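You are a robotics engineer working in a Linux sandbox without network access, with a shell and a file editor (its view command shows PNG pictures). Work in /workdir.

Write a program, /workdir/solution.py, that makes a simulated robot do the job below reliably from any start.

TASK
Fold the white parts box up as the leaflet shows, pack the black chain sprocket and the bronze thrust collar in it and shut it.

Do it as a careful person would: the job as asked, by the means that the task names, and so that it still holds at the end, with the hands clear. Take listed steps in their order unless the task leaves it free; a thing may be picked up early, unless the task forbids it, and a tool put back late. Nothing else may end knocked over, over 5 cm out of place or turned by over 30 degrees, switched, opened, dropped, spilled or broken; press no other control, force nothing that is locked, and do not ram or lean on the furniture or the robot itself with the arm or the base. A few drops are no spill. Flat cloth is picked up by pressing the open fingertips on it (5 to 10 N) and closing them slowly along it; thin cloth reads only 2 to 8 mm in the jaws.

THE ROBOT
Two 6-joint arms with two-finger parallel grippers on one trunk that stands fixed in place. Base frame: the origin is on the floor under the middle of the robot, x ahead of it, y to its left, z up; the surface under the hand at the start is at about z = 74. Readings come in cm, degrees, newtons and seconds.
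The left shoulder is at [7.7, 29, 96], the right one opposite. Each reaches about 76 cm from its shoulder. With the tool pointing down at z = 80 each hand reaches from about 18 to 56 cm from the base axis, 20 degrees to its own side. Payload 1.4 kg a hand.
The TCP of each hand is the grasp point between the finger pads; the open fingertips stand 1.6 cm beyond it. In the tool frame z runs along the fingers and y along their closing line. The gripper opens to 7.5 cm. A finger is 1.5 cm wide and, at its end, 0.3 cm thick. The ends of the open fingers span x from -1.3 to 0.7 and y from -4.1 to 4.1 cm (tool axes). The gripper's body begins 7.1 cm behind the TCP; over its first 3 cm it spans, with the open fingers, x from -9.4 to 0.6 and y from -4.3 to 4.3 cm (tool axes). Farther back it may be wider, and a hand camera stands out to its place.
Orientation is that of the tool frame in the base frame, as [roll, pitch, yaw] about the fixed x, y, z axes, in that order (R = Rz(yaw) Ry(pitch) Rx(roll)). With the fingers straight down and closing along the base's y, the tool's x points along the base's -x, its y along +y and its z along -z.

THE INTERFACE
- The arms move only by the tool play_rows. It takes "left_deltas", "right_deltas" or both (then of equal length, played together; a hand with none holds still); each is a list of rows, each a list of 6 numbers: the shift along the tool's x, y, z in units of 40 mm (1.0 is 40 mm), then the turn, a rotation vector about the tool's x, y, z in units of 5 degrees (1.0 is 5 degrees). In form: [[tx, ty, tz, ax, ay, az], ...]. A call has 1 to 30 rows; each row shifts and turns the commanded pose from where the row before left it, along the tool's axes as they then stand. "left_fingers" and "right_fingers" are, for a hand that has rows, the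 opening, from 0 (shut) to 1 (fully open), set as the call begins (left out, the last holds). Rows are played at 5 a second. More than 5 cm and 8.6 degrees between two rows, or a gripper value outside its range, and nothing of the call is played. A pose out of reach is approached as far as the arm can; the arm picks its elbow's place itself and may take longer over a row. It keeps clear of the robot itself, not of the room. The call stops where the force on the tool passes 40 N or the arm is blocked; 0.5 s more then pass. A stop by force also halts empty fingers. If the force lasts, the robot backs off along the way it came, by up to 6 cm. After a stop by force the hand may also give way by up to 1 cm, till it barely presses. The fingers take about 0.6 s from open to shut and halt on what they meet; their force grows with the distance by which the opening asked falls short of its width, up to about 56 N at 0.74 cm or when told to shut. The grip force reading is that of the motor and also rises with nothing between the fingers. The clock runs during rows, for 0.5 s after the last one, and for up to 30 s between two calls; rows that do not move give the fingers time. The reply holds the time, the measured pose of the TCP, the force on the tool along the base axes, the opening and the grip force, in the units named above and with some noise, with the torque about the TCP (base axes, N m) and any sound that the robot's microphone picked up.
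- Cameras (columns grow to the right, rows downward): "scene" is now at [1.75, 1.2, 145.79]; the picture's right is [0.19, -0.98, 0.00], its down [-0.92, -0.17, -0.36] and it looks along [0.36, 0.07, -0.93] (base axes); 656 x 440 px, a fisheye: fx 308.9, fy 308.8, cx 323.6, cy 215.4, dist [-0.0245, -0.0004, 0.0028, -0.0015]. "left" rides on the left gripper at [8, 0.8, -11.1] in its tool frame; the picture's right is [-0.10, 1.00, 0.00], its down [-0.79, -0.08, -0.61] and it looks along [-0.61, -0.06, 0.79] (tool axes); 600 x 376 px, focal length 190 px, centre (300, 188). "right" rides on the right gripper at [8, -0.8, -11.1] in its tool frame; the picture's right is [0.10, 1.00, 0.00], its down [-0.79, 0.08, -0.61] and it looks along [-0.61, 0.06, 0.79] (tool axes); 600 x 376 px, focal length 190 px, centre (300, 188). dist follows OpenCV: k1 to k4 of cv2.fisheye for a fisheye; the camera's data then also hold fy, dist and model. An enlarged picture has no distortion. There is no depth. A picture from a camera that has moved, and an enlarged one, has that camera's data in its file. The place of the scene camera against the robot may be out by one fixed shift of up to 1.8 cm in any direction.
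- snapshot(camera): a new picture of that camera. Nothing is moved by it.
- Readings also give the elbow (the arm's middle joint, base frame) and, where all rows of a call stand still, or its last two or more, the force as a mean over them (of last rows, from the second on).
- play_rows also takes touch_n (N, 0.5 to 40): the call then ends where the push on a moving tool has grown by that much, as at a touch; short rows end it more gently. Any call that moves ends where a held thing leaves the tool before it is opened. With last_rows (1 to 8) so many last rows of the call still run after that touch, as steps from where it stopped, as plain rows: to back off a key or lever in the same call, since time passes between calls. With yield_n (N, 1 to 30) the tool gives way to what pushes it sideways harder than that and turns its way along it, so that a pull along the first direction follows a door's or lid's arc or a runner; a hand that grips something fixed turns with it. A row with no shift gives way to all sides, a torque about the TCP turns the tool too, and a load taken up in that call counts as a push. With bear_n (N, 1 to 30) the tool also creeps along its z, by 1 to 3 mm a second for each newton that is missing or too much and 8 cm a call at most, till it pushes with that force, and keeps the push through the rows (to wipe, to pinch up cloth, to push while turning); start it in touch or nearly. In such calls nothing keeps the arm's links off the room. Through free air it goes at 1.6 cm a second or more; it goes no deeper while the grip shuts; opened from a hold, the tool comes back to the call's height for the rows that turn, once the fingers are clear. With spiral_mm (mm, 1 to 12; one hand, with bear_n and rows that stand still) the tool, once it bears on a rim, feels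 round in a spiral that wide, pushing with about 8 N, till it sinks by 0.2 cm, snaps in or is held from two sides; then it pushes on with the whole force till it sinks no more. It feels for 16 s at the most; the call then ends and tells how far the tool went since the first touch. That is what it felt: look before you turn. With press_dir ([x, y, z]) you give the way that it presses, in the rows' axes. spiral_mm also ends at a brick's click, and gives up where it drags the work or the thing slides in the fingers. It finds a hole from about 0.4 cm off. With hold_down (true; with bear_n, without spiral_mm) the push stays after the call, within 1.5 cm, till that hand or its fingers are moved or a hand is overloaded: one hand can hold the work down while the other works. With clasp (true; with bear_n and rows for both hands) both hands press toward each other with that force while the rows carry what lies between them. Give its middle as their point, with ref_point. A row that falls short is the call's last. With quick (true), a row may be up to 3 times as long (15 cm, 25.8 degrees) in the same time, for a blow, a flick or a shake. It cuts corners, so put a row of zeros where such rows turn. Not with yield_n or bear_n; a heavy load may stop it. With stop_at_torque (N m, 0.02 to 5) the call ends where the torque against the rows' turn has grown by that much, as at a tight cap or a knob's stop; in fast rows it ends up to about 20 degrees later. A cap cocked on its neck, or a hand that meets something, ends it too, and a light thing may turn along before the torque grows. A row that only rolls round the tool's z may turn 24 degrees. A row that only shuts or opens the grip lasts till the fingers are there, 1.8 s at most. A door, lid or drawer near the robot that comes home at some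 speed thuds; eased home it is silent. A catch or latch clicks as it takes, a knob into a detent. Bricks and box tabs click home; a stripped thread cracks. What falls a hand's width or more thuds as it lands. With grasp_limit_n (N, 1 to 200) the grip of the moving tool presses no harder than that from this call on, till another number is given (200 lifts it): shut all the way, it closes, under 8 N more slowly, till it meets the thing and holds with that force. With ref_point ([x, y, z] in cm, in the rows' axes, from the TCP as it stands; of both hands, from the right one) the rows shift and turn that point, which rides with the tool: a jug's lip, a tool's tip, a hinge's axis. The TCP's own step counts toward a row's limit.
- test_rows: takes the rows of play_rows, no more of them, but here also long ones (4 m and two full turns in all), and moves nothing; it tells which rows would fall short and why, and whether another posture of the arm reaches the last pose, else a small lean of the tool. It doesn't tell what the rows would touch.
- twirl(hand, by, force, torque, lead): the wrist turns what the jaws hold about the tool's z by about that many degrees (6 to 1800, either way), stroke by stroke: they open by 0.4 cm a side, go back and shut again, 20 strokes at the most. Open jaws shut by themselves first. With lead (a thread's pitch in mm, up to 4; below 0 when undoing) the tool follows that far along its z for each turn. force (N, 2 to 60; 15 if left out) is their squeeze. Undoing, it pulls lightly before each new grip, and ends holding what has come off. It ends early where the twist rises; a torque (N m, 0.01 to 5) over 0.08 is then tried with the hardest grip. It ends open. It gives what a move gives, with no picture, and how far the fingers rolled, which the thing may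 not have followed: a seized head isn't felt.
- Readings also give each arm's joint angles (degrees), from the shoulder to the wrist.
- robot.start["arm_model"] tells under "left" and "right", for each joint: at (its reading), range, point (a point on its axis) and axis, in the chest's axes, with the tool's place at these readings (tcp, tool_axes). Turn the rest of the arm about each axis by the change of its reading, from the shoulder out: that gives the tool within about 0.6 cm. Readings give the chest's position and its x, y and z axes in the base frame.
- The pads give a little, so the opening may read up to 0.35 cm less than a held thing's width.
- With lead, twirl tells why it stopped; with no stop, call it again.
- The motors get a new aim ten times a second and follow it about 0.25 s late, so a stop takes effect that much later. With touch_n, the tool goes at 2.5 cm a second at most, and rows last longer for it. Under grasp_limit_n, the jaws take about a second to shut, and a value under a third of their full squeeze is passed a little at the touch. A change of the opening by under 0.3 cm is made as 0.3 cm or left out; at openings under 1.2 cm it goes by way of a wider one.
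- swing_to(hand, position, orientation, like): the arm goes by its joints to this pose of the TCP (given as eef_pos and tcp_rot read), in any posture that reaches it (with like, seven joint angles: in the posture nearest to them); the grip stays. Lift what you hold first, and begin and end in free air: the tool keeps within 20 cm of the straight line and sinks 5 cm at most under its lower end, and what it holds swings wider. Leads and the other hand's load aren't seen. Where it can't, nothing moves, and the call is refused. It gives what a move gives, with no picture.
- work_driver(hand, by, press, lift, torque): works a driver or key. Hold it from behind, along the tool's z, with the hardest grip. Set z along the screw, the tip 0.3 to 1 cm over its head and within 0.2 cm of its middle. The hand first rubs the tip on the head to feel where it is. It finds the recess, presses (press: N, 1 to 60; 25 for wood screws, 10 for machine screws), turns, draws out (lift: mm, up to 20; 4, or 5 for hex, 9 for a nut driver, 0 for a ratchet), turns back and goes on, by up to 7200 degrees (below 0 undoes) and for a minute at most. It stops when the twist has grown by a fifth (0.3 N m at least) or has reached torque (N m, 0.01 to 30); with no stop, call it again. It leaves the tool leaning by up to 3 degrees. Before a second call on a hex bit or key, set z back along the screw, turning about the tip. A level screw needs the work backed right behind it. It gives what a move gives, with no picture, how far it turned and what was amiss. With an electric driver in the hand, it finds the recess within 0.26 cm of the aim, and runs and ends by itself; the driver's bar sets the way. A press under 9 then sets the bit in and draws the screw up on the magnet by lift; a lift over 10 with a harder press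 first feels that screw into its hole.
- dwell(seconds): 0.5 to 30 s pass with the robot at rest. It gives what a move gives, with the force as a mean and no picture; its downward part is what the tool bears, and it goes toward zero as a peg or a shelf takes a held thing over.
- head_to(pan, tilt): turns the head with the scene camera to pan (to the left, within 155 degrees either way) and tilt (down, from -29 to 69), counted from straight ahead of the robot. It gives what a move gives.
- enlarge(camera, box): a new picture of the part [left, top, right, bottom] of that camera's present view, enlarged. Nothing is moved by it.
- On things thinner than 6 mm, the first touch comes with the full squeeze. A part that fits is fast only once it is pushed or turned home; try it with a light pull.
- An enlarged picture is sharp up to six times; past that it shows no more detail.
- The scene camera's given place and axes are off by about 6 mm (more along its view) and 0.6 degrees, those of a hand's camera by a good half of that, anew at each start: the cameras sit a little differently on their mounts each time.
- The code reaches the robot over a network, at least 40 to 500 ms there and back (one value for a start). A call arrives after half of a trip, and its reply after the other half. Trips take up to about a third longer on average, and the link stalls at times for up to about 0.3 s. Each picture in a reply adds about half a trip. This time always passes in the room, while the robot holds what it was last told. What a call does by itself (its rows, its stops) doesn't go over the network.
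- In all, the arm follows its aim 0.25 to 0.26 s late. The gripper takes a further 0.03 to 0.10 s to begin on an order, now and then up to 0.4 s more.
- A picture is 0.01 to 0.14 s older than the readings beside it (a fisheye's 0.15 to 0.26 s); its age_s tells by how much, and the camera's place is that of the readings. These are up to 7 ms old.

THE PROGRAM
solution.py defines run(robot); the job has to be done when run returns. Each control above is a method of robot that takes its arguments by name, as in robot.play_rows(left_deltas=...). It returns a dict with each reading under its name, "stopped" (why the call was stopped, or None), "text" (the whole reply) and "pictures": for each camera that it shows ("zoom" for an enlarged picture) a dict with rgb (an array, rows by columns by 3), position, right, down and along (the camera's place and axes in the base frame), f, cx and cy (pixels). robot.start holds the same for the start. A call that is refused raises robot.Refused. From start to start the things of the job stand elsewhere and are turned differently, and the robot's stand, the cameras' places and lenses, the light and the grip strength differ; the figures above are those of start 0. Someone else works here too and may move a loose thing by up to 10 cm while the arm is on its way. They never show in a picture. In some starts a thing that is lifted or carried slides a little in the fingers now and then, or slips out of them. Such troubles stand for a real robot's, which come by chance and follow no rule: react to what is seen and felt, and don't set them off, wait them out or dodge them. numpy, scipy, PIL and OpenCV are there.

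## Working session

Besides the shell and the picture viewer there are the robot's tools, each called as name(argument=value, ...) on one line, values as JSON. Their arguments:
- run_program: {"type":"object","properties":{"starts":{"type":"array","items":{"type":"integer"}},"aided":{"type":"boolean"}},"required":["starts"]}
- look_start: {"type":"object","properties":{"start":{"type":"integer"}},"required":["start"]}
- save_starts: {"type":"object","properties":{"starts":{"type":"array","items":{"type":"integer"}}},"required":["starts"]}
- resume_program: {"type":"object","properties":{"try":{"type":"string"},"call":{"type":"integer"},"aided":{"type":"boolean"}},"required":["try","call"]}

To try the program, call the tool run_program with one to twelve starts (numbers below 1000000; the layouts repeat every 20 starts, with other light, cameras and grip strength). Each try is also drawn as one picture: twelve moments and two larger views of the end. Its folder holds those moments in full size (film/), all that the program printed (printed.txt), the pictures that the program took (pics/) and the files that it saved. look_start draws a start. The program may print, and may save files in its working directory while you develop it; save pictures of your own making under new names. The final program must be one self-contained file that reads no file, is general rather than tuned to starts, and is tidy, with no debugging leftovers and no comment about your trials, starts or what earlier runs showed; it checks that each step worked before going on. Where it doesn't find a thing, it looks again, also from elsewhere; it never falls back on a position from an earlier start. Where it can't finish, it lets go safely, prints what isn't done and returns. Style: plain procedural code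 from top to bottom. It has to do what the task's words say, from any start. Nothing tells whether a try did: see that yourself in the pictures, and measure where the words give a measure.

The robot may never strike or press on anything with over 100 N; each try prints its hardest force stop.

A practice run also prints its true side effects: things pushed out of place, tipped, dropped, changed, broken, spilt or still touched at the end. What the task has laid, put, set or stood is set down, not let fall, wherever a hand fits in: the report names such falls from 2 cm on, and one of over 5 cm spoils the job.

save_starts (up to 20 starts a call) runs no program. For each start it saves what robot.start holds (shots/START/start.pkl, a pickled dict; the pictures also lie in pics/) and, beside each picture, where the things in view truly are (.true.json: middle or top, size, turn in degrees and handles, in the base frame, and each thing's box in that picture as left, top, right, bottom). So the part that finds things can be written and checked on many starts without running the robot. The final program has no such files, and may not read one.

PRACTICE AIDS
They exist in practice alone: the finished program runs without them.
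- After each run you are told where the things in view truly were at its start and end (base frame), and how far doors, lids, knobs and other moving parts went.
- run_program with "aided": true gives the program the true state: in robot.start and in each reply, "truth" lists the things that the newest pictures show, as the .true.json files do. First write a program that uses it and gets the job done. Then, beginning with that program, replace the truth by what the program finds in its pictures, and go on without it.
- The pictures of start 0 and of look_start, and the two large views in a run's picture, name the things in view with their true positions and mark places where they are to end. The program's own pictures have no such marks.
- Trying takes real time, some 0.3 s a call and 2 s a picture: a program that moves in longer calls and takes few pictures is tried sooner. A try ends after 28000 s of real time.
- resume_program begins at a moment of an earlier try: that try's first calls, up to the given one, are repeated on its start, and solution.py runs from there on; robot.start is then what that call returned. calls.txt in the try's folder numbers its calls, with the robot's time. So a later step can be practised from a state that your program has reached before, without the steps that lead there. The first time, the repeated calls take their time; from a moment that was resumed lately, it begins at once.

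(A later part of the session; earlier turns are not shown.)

```bash
cd /workdir; ls; wc -l src/*.py; cat src/l_lid.py
```

```text
b.sh
ck.py
dev
dry.py
mont.py
pics
runs
shots
solution.py
src
src_038
src_039
src_041
src_042
src_048
src_049
src_058
src_075
start0
tmp
tr.sh
trace.txt
  136 src/a_arm.py
  100 src/b_box.py
  177 src/c_motion.py
  287 src/d_vision.py
  139 src/e_plan.py
  142 src/f_look.py
  164 src/g_fold.py
  200 src/h_two.py
  136 src/k_pack.py
  199 src/l_lid.py
   17 src/m_steps.py
   34 src/n_main.py
   19 src/z_run.py
 1750 total


# ---------------------------------------------------------------- shutting the lid

LIFTED = (54, 2, 70)  # the angles of the back wall, the lid and its flap as the lid is held up
PUSH_AT = 7.6  # how far from its hinge the lid is pushed
HOVER = 156.5  # the lid's slope at which its flap just clears the front wall
LID_PATH = ((40, 10, -55), (60, 26, -52), (75, 37, -46), (92, 47, -40), (92, 53, -38))  # back, lid, tool's lean


def lid_slope():
    """The lid's angle to the table: 0 where it lies open, 180 where it is shut."""
    return angle("back") + angle("lid")


def lid_end():
    return on_panel("lid", [0, 27.49, 0], {})[0]


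def tilted(way, point, lean):
    """A pose of the hand at the lid, which also leans towards the robot to spare its wrist."""
    return point + 1.2 * pointing(way.heading)[:, 0], leaning(way, lean) @ spin(1, -0.2 - 0.007 * abs(lean))


def by_flap(way, back, lid, flap, radius=2.6):
    """The pose with the fingers along the lid's flap."""
    point = on_panel("flap", [0, 27.49 + radius, 0], {"back": back, "lid": lid, "flap": flap})[0]
    return tilted(way, point, back + lid + flap - 90)


def under_lid(way, end, depth):
    """The pose with the shut fingers that far in under the lid's end."""
    lean = LID_PATH[0][2]
    point, inward = end + 1.8 * slope(way, lean), slope(way, lean - 90)
    return tilted(way, point + inward * min(depth, (point[2] - 1.1) / -inward[2]), lean)


def on_lid(way, back, lid, lean):
    """The pose with the shut fingertips on the lid's outer face."""
    point = on_panel("lid", [0, 13.14 + PUSH_AT, -HALF_CARD - 0.15], {"back": back, "lid": lid})[0]
    return tilted(way, point, lean)


def ways_to_shut():
    ways = []
    for arm, heading, turn in product(S.arms.values(), (0, 180), (0, 20)):
        way = SimpleNamespace(arm=arm, name="lid", heading=heading, out=np.array([0, 1.0, 0]))
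        way.front = partial(at_front, 90 - turn * np.cos(np.radians(heading)), u=1.2 * np.cos(np.radians(heading)))
        way.ready = tilted(way, [0, 25, 18], 0)
        poses = [way.ready, by_flap(way, 0, 0, 56), by_flap(way, *LIFTED)]
        poses += [under_lid(way, np.array([0, 26, height]), depth) for height, depth in ((14, -2), (7, -2), (7, 6))]
        poses += [on_lid(way, *state) for state in LID_PATH[::2]] + [on_lid(way, 90, 76, -38), on_lid(way, 90, 90, -25)]
        holder = [way.front(-8, 9)] + [way.front()] * 8 + [way.front(-8, 7), way.front(-12, 9)]
        way.poses = [(arm, poses, 2), (other(arm), holder, 0)]
        ways.append(way)
    return ways


def lift_lid(way):
    """Lifts the lid by its flap until it stays well clear of the table."""
    arm = way.arm
    for _ in range(3):
        if lid_end()[2] > 4.2 or lid_slope() > 30:
            return
        start = np.array([angle(name) for name in ("back", "lid", "flap")])
        rest = np.array([24, 0, start[2]])
        S.doubt, S.safe_height = {"back": (0, 39), "lid": (0, 15)}, 16
        move(arm, [by_flap(way, *start, radius) for radius in (7, 2.6)], opening=4)
        move(arm, [by_flap(way, *start)], opening=0, rows=4, grasp_limit_n=30)
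        move(arm, [by_flap(way, *x) for x in np.linspace(start, LIFTED, 8)], speed=10)
        move(arm, [by_flap(way, *LIFTED)], rows=HOLD_ROWS)
        move(arm, [by_flap(way, *x) for x in np.linspace(LIFTED, rest, 4)], speed=10)
        move(arm, [by_flap(way, *rest)], opening=4, rows=2)
        move(arm, [by_flap(way, *rest, 7), way.ready])
        expect("back", rest[0])
        look(arm)
    raise Failed("the lid won't stay up")


def lower_lid(way, degrees, **options):
    """Turns the lid to this slope by the spot that the fingertips are on."""
    hinge = on_panel("lid", [0, 13.14, 0], {})[0]
    spoke, (point, R) = where(way.arm) - hinge, to_box(*pose_at(way.arm, way.arm.aim))
    start = min(lid_slope(), np.degrees(np.arctan2(spoke[2], spoke[1])) + 10)
    move(way.arm, [(point + spin(0, np.radians(degrees - start)) @ spoke - spoke, R)], speed=2, **options)
    S.x[SLOT["lid"]] = np.radians(degrees - angle("back"))


def watch_lid(way, **ranges):
    """Looks at the lid with the other hand's camera, these creases being in doubt. Gives its slope."""
    loosen(POSE, [0.6, 0.6, 0.02])
    if not see(picture(other(way.arm).hand), ranges):
        raise Failed("the lid isn't seen")
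    return lid_slope()


def at_flap(way, degrees):
    """The pose with the other hand's fingertips on the outer face of the flap at this angle."""
    point = on_panel("flap", [0, 27.49 + 3.5, -HALF_CARD], {"flap": degrees})[0]
    return way.front(point[1] - 0.6, point[2] + np.interp(degrees, [60, 100], [0.5, -0.3]))


def swing_lid(way):
    """Pushes the back wall up and the lid over, until its flap hangs over the front wall."""
    arm, holder = way.arm, other(way.arm)
    if lid_slope() < 60:
        point, R = under_lid(way, lid_end(), -2)
        move(arm, [(np.r_[point[:2], 16], R), (point, R), under_lid(way, lid_end(), 6)], opening=0)
    S.doubt, S.safe_height = {"back": (18, 90), "lid": (0, 96)}, 20
    for state in LID_PATH:
        move(arm, [on_lid(way, *state)], speed=6, opening=0)
    S.x[[SLOT["back"], SLOT["lid"], SLOT["ear", -1, 1], SLOT["ear", 1, 1]]] = np.radians([90, state[1], 90, 90])
    move(holder, [way.front(-7.1, 6.9)], force=[0, 0, 0], rows=2)
    move(holder, [way.front(-12, 8), way.front(-12.5, 10.5)])


def hover_lid(way):
    """Brings the lid to where its flap just clears the front wall. Gives the pose of the hand on it."""
    for _ in range(5):
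        seen = watch_lid(way, lid=(36, 96))
        lower_lid(way, HOVER, rows=4)
        if abs(seen - HOVER) < 3.5:
            return to_box(*pose_at(way.arm, way.arm.aim))
    raise Failed("the lid doesn't follow the hand")


def push_flap(way, depth):
    """Pushes the flap in past the front wall and holds it there while the lid comes down."""
    holder = other(way.arm)
    move(holder, [at_flap(way, x) for x in arc(min(angle("flap"), 65) - 25, 95, 10)], speed=3)
    miss = where(holder) - at_flap(way, 95)[0]
    for v, height, degrees in ((-6.1, 7.5, 160), (-6.2, 7, 163.5), (-6.8, 6.9, 167)):
        point, R = way.front(v + depth, height)
        move(holder, [(point - miss, R)], speed=2)
        lower_lid(way, degrees, force=[0, 0, -1.5])
    move(holder, [way.front(-12, 8), way.front(-12.5, 10.5)])
    lower_lid(way, 171)
    S.x[SLOT["flap"]] = np.pi / 2


def flap_is_in(way):
    """Sees whether the lid is well down and, from over the front wall, that its flap doesn't stick out."""
    if watch_lid(way, lid=(36, 96)) < 165:
        return False
    move(other(way.arm), [way.front(-9.5, 12)])
    watch_lid(way, flap=(40, 100))
    move(other(way.arm), [way.front(-12.5, 10.5)])
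    return lid_slope() + angle("flap") > 241


def tuck_flap(way):
    """Works the lid down until its flap is behind the front wall."""
    rest = S.x[SLOT["flap"]]
    for depth in (0, 0.4, 0.8):
        hover = hover_lid(way)
        push_flap(way, depth)
        if flap_is_in(way):
            return
        move(way.arm, [hover], speed=2, force=[0, 0, 0], rows=8)
        S.x[SLOT["flap"]] = rest
    raise Failed("the flap doesn't go in")


def press_home(way):
    """Presses the lid down flush with the walls or, if it won't stay so, as far as it goes."""
    lower_lid(way, 180)
    S.x[SLOT["flap"]] = np.pi / 2
    point, R = to_box(*pose_at(way.arm, way.arm.aim))
    for press in (2, 10):
        move(way.arm, [(point, R)], speed=2, force=[0, 0, -press], rows=HOLD_ROWS + 6)
        move(way.arm, [(point + [0, 0, 2.4], R)], speed=2, force=[0, 0, 0], rows=10)
        if watch_lid(way, lid=(69, 96)) > 176.5:
            break
    move(way.arm, [(point + [0, 2, 8], R)], rows=12)
    if watch_lid(way, lid=(39, 96)) < 174:
        raise Failed("the lid doesn't stay shut")
    S.doubt, S.safe_height = {}, 11


def shut_lid(ways):
    """Shuts the box; the other hand holds it down at first and then tucks the flap in."""
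    way = arrive(ways)
    if lid_slope() > 174:
        return
    holder = other(way.arm)
    travel(holder, *way.front(-8, 9), 0, alone=False)
    touch_down(holder, way.front(), 12)
    loosen(POSE, [0.3, 0.3, 0.02])
    look(way.arm)
    lift_lid(way)
    swing_lid(way)
    flap = S.x[SLOT["flap"]]
    try:
        if not flap_is_in(way):
            tuck_flap(way)
        press_home(way)
    except Failed:
        S.x[SLOT["flap"]] = flap
        raise
```

```bash
cd /workdir; cat src/a_arm.py src/b_box.py src/c_motion.py
```

```text
"""Folds the white parts box, packs the sprocket and the collar in it and shuts it.

Lengths are in cm. The box frame has its origin on the table under the middle of the
box's floor, u across the box, v towards the lid and w up.
"""
from contextlib import suppress
from functools import partial
from itertools import product
from types import SimpleNamespace

import cv2
import numpy as np
from scipy.ndimage import map_coordinates
from scipy.spatial.transform import Rotation

TABLE = 74.0
HANDS = ("left", "right")
S = SimpleNamespace()  # the robot, its arms and the estimate of the scene


class Failed(Exception):
    """A step that can't be finished."""


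# ---------------------------------------------------------------- arm geometry

JOINTS = [0, 1, 3, 4, 5, 6]  # the real joints among the seven that are read
OPEN = 7.5


def spin(axis, angle):
    """Rotation about x, y or z (0, 1, 2) by an angle or an array of angles."""
    R = np.zeros(np.shape(angle) + (3, 3))
    i, j = (axis + 1) % 3, (axis + 2) % 3
    R[..., axis, axis] = 1
    R[..., i, i] = R[..., j, j] = np.cos(angle)
    R[..., j, i] = np.sin(angle)
    R[..., i, j] = -np.sin(angle)
    return R


def matrix(vector):
    return Rotation.from_rotvec(vector).as_matrix()


def rotvec(R):
    return Rotation.from_matrix(R).as_rotvec()


def norm(vectors):
    return np.linalg.norm(vectors, axis=-1)


def make_arm(start, hand):
    """Link lengths and joint ranges from the robot's own arm model."""
    model = start["arm_model"][hand]
    point, axis = np.array(model["point"])[JOINTS], np.array(model["axis"])[JOINTS]
    at = np.radians(model["at"])[JOINTS]
    wrist = point[5] + (point[4] - point[5]) @ axis[5] * axis[5]
    fore = point[3] - point[2]
    return SimpleNamespace(
        hand=hand,
        loaded=False,
        adrift=False,
        sign=axis[0, 2],
        base=np.r_[point[0, :2], point[1, 2]] + np.round(start["chest position"], 1),
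        links=np.array([norm((point[1] - point[0])[:2]), norm(point[2] - point[1]),
                        norm(fore), norm(wrist - point[3])]),
        bend=at[1] + at[2] - np.arctan2(norm(fore[:2]), fore[2]),
        wrist=np.array(model["tool_axes"]) @ (wrist - model["tcp"]),
        limits=np.radians(model["range"])[JOINTS])


def forward(arm, q):
    """The joints' points and axes, the TCP and the tool's axes for joint angles q (..., 6)."""
    q1, q2, q3, q4, q5, q6 = np.moveaxis(q, -1, 0)
    plane = spin(2, arm.sign * q1)
    points = [arm.base + 0 * plane[..., 0]]
    for length, pitch in zip(arm.links, (np.pi / 2, q2, q2 + q3 - arm.bend, q2 + q3 + q4)):
        points.append(points[-1] + length * (plane @ spin(1, pitch))[..., 2])
    pitched = plane @ spin(1, q2 + q3 + q4)
    R = pitched @ spin(0, arm.sign * (q5 - np.pi / 2)) @ spin(2, arm.sign * q6)
    axes = [arm.sign * plane[..., 2], plane[..., 1], plane[..., 1], plane[..., 1],
            arm.sign * pitched[..., 0], arm.sign * R[..., 2]]
    return np.stack(points + points[-1:], -2), np.stack(axes, -2), points[-1] - R @ arm.wrist, R


def inverse(arm, p, R):
    """Joint angles for TCP poses, without regard to the joints' ranges."""
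    shoulder, upper, fore, drop = arm.links
    W = p + R @ arm.wrist - arm.base
    azimuth = np.arctan2(W[..., 1], W[..., 0])
    M = spin(2, -azimuth) @ R
    pitch = np.arctan2(M[..., 0, 2], M[..., 2, 2]) % (2 * np.pi)
    r = norm(W[..., :2]) - shoulder - drop * np.sin(pitch)
    z = W[..., 2] - drop * np.cos(pitch)
    elbow = np.arccos(np.clip((r * r + z * z - upper ** 2 - fore ** 2) / (2 * upper * fore), -1, 1))
    q2 = np.arctan2(r, z) - np.arctan2(fore * np.sin(elbow), upper + fore * np.cos(elbow))
    q3 = elbow + arm.bend
    return np.stack([arm.sign * azimuth, q2, q3, pitch - q2 - q3,
                     np.pi / 2 - arm.sign * np.arcsin(M[..., 1, 2]),
                     arm.sign * np.arctan2(M[..., 1, 0], M[..., 1, 1])], -1)


def slack(arm, q):
    """How far (degrees) the joints are from their stops and the elbow from being stretched."""
    room = np.minimum(q - arm.limits[:, 0], arm.limits[:, 1] - q).min(-1)
    return np.degrees(np.minimum(room, q[..., 2] - arm.bend - 0.25))


def sag(arm, q):
    """By how much the links hang off the motors' angles under their weight."""
    points, axes, p, R = forward(arm, q)
    tool = p + R @ [-4.4, 0, -10]
    loads = np.stack([tool, points[..., 3, :], tool, tool, tool, tool], -2)
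    torque = (np.cross(loads - points, [0, 0, -0.01]) * axes).sum(-1)
    return np.radians([0, 3, 0, 8.5, 6, 0]) * torque


def balls(arm, q, opening):
    """Spheres (x, y, z, radius) that fill out the gripper, the wrist and the arm."""
    finger = [(0.05, 0.12, 1.2, 0.45), (0.1, 0.3, -1, 0.6), (-2, 0.3, -1, 0.6), (-0.2, 0.6, -3.5, 0.9),
              (-2.2, 0.6, -3.5, 0.9), (-4.2, 0.6, -3.5, 0.9), (-0.5, 1.2, -6, 1.2), (-3.2, 1.2, -6, 1.2),
              (-5.8, 1.2, -6, 1.2), (-8.4, 1.2, -6.4, 1.2)]
    tool = [(x, side * (opening / 2 + y), z, r) for x, y, z, r in finger for side in (1, -1)]
    tool += [(x, y, -8.6, 1.5) for x in (-8.2, -5.7, -3.2, -0.7) for y in (-3.4, 0, 3.4)]
    tool += [(-4.4, 0, z, 3.2) for z in (-11, -14, -17)]
    tool = np.array(tool + [(8.7, 0, -12, 1.8), (1.5, 0, -12.3, 0.6), (4.5, 0, -12.3, 0.6)])
    points, axes, p, R = forward(arm, q)
    shoulder, elbow, knuckle, wrist = np.moveaxis(points[..., 1:5, :], -2, 0)
    centres = [wrist - 2.4 * arm.sign * axes[..., 4, :], (wrist + knuckle) / 2]
    centres += [elbow + (knuckle - elbow) * t for t in np.linspace(0, 1, 7)]
    centres += [shoulder + (elbow - shoulder) * t for t in (0.3, 0.5, 0.7, 0.85)]
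    centres = np.concatenate([p[..., None, :] + tool[:, :3] @ np.swapaxes(R, -1, -2),
                              np.stack(centres, -2)], -2)
    return centres, np.r_[tool[:, 3], 3.0, 3.0, [3.5] * 11]


# ---------------------------------------------------------------- the blank

HALF_CARD = 0.15


def mirrored(half):
    return half + [(-u, v) for u, v in reversed(half)]


def make_panels():
    """Each panel: its parent, a point on its crease, the way it lies from there, its outline."""
    panels = {
        "floor": (None, (0, 0), (0, 1), mirrored([(7.65, -7.65), (7.65, 7.65)])),
        "front": ("floor", (0, -7.65), (0, -1), mirrored([(7.82, -13.19), (7.82, -7.65)])),
        "top": ("front", (0, -13.19), (0, -1), mirrored([(7.45, -13.84), (7.45, -13.19)])),
        "inner": ("top", (0, -13.84), (0, -1), mirrored([(7.1, -19.2), (7.42, -13.84)])),
        "back": ("floor", (0, 7.65), (0, 1), mirrored([(7.66, 7.65), (7.66, 13.14)])),
        "lid": ("back", (0, 13.14), (0, 1), mirrored([(7.25, 13.14), (7.25, 27.49)])),
        "flap": ("lid", (0, 27.49), (0, 1), mirrored([(6.76, 27.49), (5.56, 32.2)]))}
    side = [(7.65, -7.35), (13.17, -7.35), (13.17, 7.35), (7.65, 7.35)]
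    ear = [(8.0, 7.35), (12.98, 7.35), (12.98, 11.33), (11.98, 13.35), (8.0, 13.35)]
    wing = [(7.22, 13.84), (8.14, 14.04), (9.23, 14.77), (10.57, 16.43), (11.9, 19.0), (11.9, 25.05),
            (7.22, 26.89)]
    for s in (-1, 1):
        panels["side", s] = ("floor", (s * 7.65, 0), (s, 0), np.array(side)[::s] * (s, 1))
        panels["wing", s] = ("lid", (s * 7.22, 0), (s, 0), np.array(wing)[::s] * (s, 1))
        for t in (-1, 1):
            panels["ear", s, t] = (("side", s), (0, t * 7.35), (0, t), np.array(ear)[::s * t] * (s, t))
    return panels


PANELS = make_panels()
NAMES = list(PANELS)


def lineage(name):
    return [] if name is None else [name] + lineage(PANELS[name][0])


MOVES = np.array([[crease in lineage(name) for crease in NAMES] for name in NAMES])


def list_edges(step=0.5):
    """Points along the floor's slots, both rims of all cut edges and the creases; their normals and panels."""
    points, normals = [], []
    for s in (-1, 1):
        points += [(s * u, -7 - 0.24 * t, HALF_CARD) for u in np.arange(2.8, 5.7, step) for t in (-1, 1)]
        normals += [(0, t, 0) for _ in np.arange(2.8, 5.7, step) for t in (-1, 1)]
        points += [(s * 4.2 - 1.8 * t, -7, HALF_CARD) for t in (-1, 1)] * 4
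        normals += [(t, 0, 0) for t in (-1, 1)] * 4
    owners = [0] * len(points)
    for k, (name, (_, _, _, outline)) in enumerate(PANELS.items()):
        creases = [PANELS[other][1:3] for other in NAMES[1:] if name in (other, PANELS[other][0])]
        for a, b in zip(np.array(outline), np.roll(outline, -1, axis=0)):
            length = norm(b - a)
            folded = any(max(abs((a - at) @ out), abs((b - at) @ out)) < 0.1 for at, out in creases)
            count = int(length / step / (1 + 0.5 * folded)) * (length > 1)
            for t in (np.arange(count) + 0.8) / (count + 0.6):
                u, v = a + (b - a) * t
                tab = name == "inner" and v < -19.19 and 2.2 < abs(u) < 6.1
                if not tab or 2.8 < abs(u) < 5.5:
                    for w in (0,) if folded else (HALF_CARD, -HALF_CARD):
                        points.append((u, v - 0.3 * tab, w))
                        normals.append(((b - a)[1] / length, (a - b)[0] / length, 0))
                        owners.append(k)
    return np.array(points), np.array(normals), np.array(owners)


EDGE, EDGE_OUT, EDGE_PANEL = list_edges()
EDGE_FOLDED = EDGE[:, 2] == 0

# The estimate: the box's x, y and yaw, its creases' angles, each arm's joint offsets and camera
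# mount, the scene camera's mount, and the play of the joints in the newest picture.
POSE = slice(0, 3)
CREASES = slice(3, 17)
MOUNT = {"left": slice(17, 29), "right": slice(29, 41), "scene": slice(41, 47)}
PLAY = slice(47, 53)
SLOT = {name: 2 + k for k, name in enumerate(NAMES)}


def angle(name):
    return np.degrees(S.x[SLOT[name]])


def panel_frames(x):
    """For each panel, the rotation and shift from the flat blank to the room, and its crease."""
    turns, shifts = [spin(2, x[2])], [np.array([x[0], x[1], TABLE + HALF_CARD])]
    axes, pivots = [np.array([0, 0, 1.0])], [shifts[0]]
    for name in NAMES[1:]:
        parent, at, out, _ = PANELS[name]
        R, t = turns[NAMES.index(parent)], shifts[NAMES.index(parent)]
        at, axis = np.array([*at, 0]), np.array([out[1], -out[0], 0.0])
        fold = spin(int(out[0] != 0), x[SLOT[name]] * axis.sum())
        turns.append(R @ fold)
        shifts.append(t + R @ (at - fold @ at))
        axes.append(R @ axis)
        pivots.append(t + R @ at)
    return np.array(turns), np.array(shifts), np.array(axes), np.array(pivots)


# ---------------------------------------------------------------- moving the arms

LAG_UP = np.radians([0.42, 1.12, 0.85, 1.25, 1.1, 0.9])  # how far friction makes the joints trail
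LAG_DOWN = np.radians([0.45, 1.45, 1.05, 1.3, 1.1, 1.0])
BACKLASH = np.array([0.42, 0.08, 0.04, 0.03, 0.13, 0.07])  # the links trail by this share of it again
STIFFNESS = np.array([70, 80, 80, 10, 10, 10]) * 100.0  # N cm per radian
DOWN = np.diag([-1.0, 1, -1])
TIP = np.array([0.05, 0, 1.6])  # between the fingertips, in the tool frame


def other(arm):
    return S.arms[HANDS[arm.hand == "left"]]


def read(reply):
    """Takes in the readings of a reply."""
    for hand, arm in S.arms.items():
        R = Rotation.from_euler("xyz", reply[hand + "_tcp_rot"], degrees=True).as_matrix()
        arm.q = inverse(arm, np.array(reply[hand + "_eef_pos"]), R)
        arm.opening, arm.felt = reply[hand + "_opening"], np.array(reply[hand + "_force"])
        if reply["stopped"]:
            arm.sent, arm.adrift = arm.q, True
    return reply


def to_room(points, R):
    """Poses in the box frame as poses in the room."""
    turn = spin(2, S.x[2])
    return np.array(points, float) @ turn.T + [S.x[0], S.x[1], TABLE], turn @ R


def to_box(point, R):
    turn = spin(2, S.x[2])
    return (point - [S.x[0], S.x[1], TABLE]) @ turn, turn.T @ R


def aims_for(arm, points, R, at=TIP):
    """The joint readings at which the tool's point `at` truly is at these poses in the room."""
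    q = inverse(arm, points - R @ at, R)
    return q - S.x[MOUNT[arm.hand]][:6] - sag(arm, q)


def pose_at(arm, aim, at=TIP):
    _, _, p, R = forward(arm, link_angles(arm, aim, 0, S.x))
    return p + R @ at, R


def where(arm, at=TIP):
    """Where a point of the tool is now, in the box frame."""
    _, _, p, R = forward(arm, link_angles(arm, arm.q, arm.sent - arm.q, S.x))
    return (p + R @ at - [S.x[0], S.x[1], TABLE]) @ spin(2, S.x[2])


def straight(start, poses, speed, turn_speed):
    """A pose for each row along straight lines from start through these poses."""
    points, turns = [], []
    for (p0, R0), (p1, R1) in zip([start] + poses, poses):
        turn = rotvec(R0.T @ R1)
        count = int(max(norm(p1 - p0) / speed, np.degrees(norm(turn)) / turn_speed) * 5) + 1
        shares = np.arange(1, count + 1)[:, None] / count
        points.append(p0 + (p1 - p0) * shares)
        turns.append(R0 @ matrix(turn * shares))
    return np.concatenate(points), np.concatenate(turns)


def play(arm, aims, opening=None, force=None, at=TIP, **options):
    """Runs the joints through these aims, leading them by their lag and by the force to be given."""
    if slack(arm, np.array(aims)).min() < -2:
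        raise Failed(f"a pose is out of the {arm.hand} arm's reach")
    start_force = arm.force
    arm.force = start_force if force is None else spin(2, S.x[2]) @ force
    rows, (_, _, p0, R0) = [], forward(arm, arm.sent)
    for k, aim in enumerate(aims):
        points, axes, p, R = forward(arm, aim)
        push = start_force + (arm.force - start_force) * (k + 1) / len(aims)
        give = np.cross(axes, p + R @ at - points) @ push / STIFFNESS
        arm.lag = np.clip(arm.lag + 12 * (aim - arm.aim), -LAG_DOWN, LAG_UP)
        arm.aim, arm.sent = aim, np.clip(aim + arm.lag * (1 + BACKLASH) + give, *arm.limits.T)
        for p1, R1 in zip(*straight((p0, R0), [forward(arm, arm.sent)[2:]], 24, 42)):
            rows.append(np.r_[(p1 - p0) @ R0 / 4, np.degrees(rotvec(R0.T @ R1)) / 5].tolist())
            p0, R0 = p1, R1
    if opening is not None:
        options = {arm.hand + "_fingers": float(np.clip(opening / OPEN, 0, 1)), "grasp_limit_n": 200, **options}
    for k in range(0, len(rows), 30):
        reply = read(S.robot.play_rows(**{arm.hand + "_deltas": rows[k:k + 30]}, **options))
        S.heard += reply["text"]
        if "left the tool" in str(reply["stopped"]) and not arm.loaded:  # card that bends away between the fingers
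            if norm(other(arm).force):
                play(other(arm), [other(arm).aim] * 2)
            return play(arm, aims[np.argmin(norm(np.array(aims) - arm.q)):], at=at, **options)
        if reply["stopped"]:
            arrived = norm(pose_at(arm, arm.q)[0] - pose_at(arm, arm.aim)[0]) < 1.6
            if arrived and "blocked" in reply["stopped"] and norm(start_force) + norm(arm.force) > 3:
                return  # a pressing hand counts as blocked
            arm.aim, arm.force = arm.q, np.zeros(3)
            raise Failed(f"the {arm.hand} hand stopped short: {reply['stopped']}")
        arm.adrift |= "out of reach" in reply["text"]
    if "out of reach" in reply["text"] and norm(pose_at(arm, arm.q)[0] - pose_at(arm, arm.aim)[0]) > 3:
        raise Failed(f"the {arm.hand} hand can't get there")


def move(arm, poses, at=TIP, speed=8, turn_speed=30, rows=0, **options):
    """Takes the tool's point `at` through poses of the box frame, in at least so many rows."""
    way = straight(pose_at(arm, arm.aim, at), [to_room(*pose) for pose in poses], speed, turn_speed)
    aims = list(aims_for(arm, *way, at))
    play(arm, aims + aims[-1:] * max(1, int(rows) - len(aims)), at=at, **options)


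def swing(arm, aim):
    """Goes there by the robot's own means, which also sets the commanded pose anew."""
    _, _, p, R = forward(arm, aim)
    try:
        read(S.robot.swing_to(hand=arm.hand, position=p.tolist(), like=np.insert(np.degrees(aim), 2, 0).tolist(),
                              orientation=Rotation.from_matrix(R).as_euler("xyz", degrees=True).tolist()))
    except S.robot.Refused as refusal:
        raise Failed(f"the {arm.hand} arm finds no way: {refusal}") from refusal
    arm.sent, arm.aim, arm.force, arm.adrift = aim, arm.q, np.zeros(3), False
    arm.lag = np.clip(aim - arm.q, -LAG_DOWN, LAG_UP)


def glide(arm, aim, **options):
    """Goes there through free air, all joints turning evenly; the arm draws back where something is in its way."""
    distance = norm(forward(arm, aim)[2] - forward(arm, arm.aim)[2])
    shares = np.linspace(0, 1, int(max(distance / 4, np.degrees(abs(aim - arm.aim).max()) / 7)) + 2)[1:, None]
    bows = np.arange(4)[:, None, None] * np.sin(np.pi * shares) * np.radians([0, -9, 6, 1, 0, 0])
    paths = arm.aim + (aim - arm.aim) * shares + bows
    centres, radii = balls(arm, paths, OPEN)
    ease = np.minimum((room_gap(centres) - radii).min(2), slack(arm, paths))
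    path = paths[np.argmax(np.minimum(ease, 2).sum(1) - 0.3 * np.arange(4))]
    play(arm, list(path) + [aim], force=np.zeros(3), **options)


def pointing(heading, lean=0, towards=0):
    """The tool pointing down, its camera towards heading, its top leaning that way (degrees)."""
    axis = spin(2, np.radians(towards))[:, 1]
    return matrix(axis * np.radians(lean)) @ spin(2, np.radians(heading + 180)) @ DOWN


def rise(arm, height):
    """Lifts the fingertips straight up to that height over the table, if they are lower."""
    point, R = pose_at(arm, arm.aim)
    if point[2] < TABLE + height - 0.5:
        aims = aims_for(arm, *straight((point, R), [(np.r_[point[:2], TABLE + height], R)], 12, 30))
        play(arm, list(np.clip(aims, *(arm.limits + [0.03, -0.03]).T)), force=np.zeros(3))


def parked(arm, wrist):
    """The joints with the hand out of the way at its own side, the last one at this angle."""
    return np.r_[inverse(arm, np.array([27, -38 * arm.sign, 99.0]), DOWN)[:5], wrist]


def park(arm):
    if norm(parked(arm, arm.aim[5]) - arm.aim) > 0.1:
        rise(arm, S.safe_height)
        glide(arm, parked(arm, arm.aim[5]))


def travel(arm, point, R, opening, alone=True):
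    """Takes a hand over the box's walls to a pose above them."""
    goal = aims_for(arm, *to_room(point, R))
    if alone:
        park(other(arm))
    elif abs(goal[5] - arm.aim[5]) > 0.5:
        glide(arm, parked(arm, goal[5]))
    if norm(pose_at(arm, goal)[0] - pose_at(arm, arm.aim)[0]) > 7 or norm(goal - arm.aim) > 0.5:
        rise(arm, S.safe_height)
    glide(arm, goal, opening=opening)
    if arm.adrift:
        swing(arm, goal)


def touch_down(arm, pose, force, **options):
    """Comes down gently on this pose and presses with that force."""
    move(arm, [(pose[0] + [0, 0, 1], pose[1])], **options)
    move(arm, [pose], speed=1.5, force=[0, 0, -force], rows=6)
```

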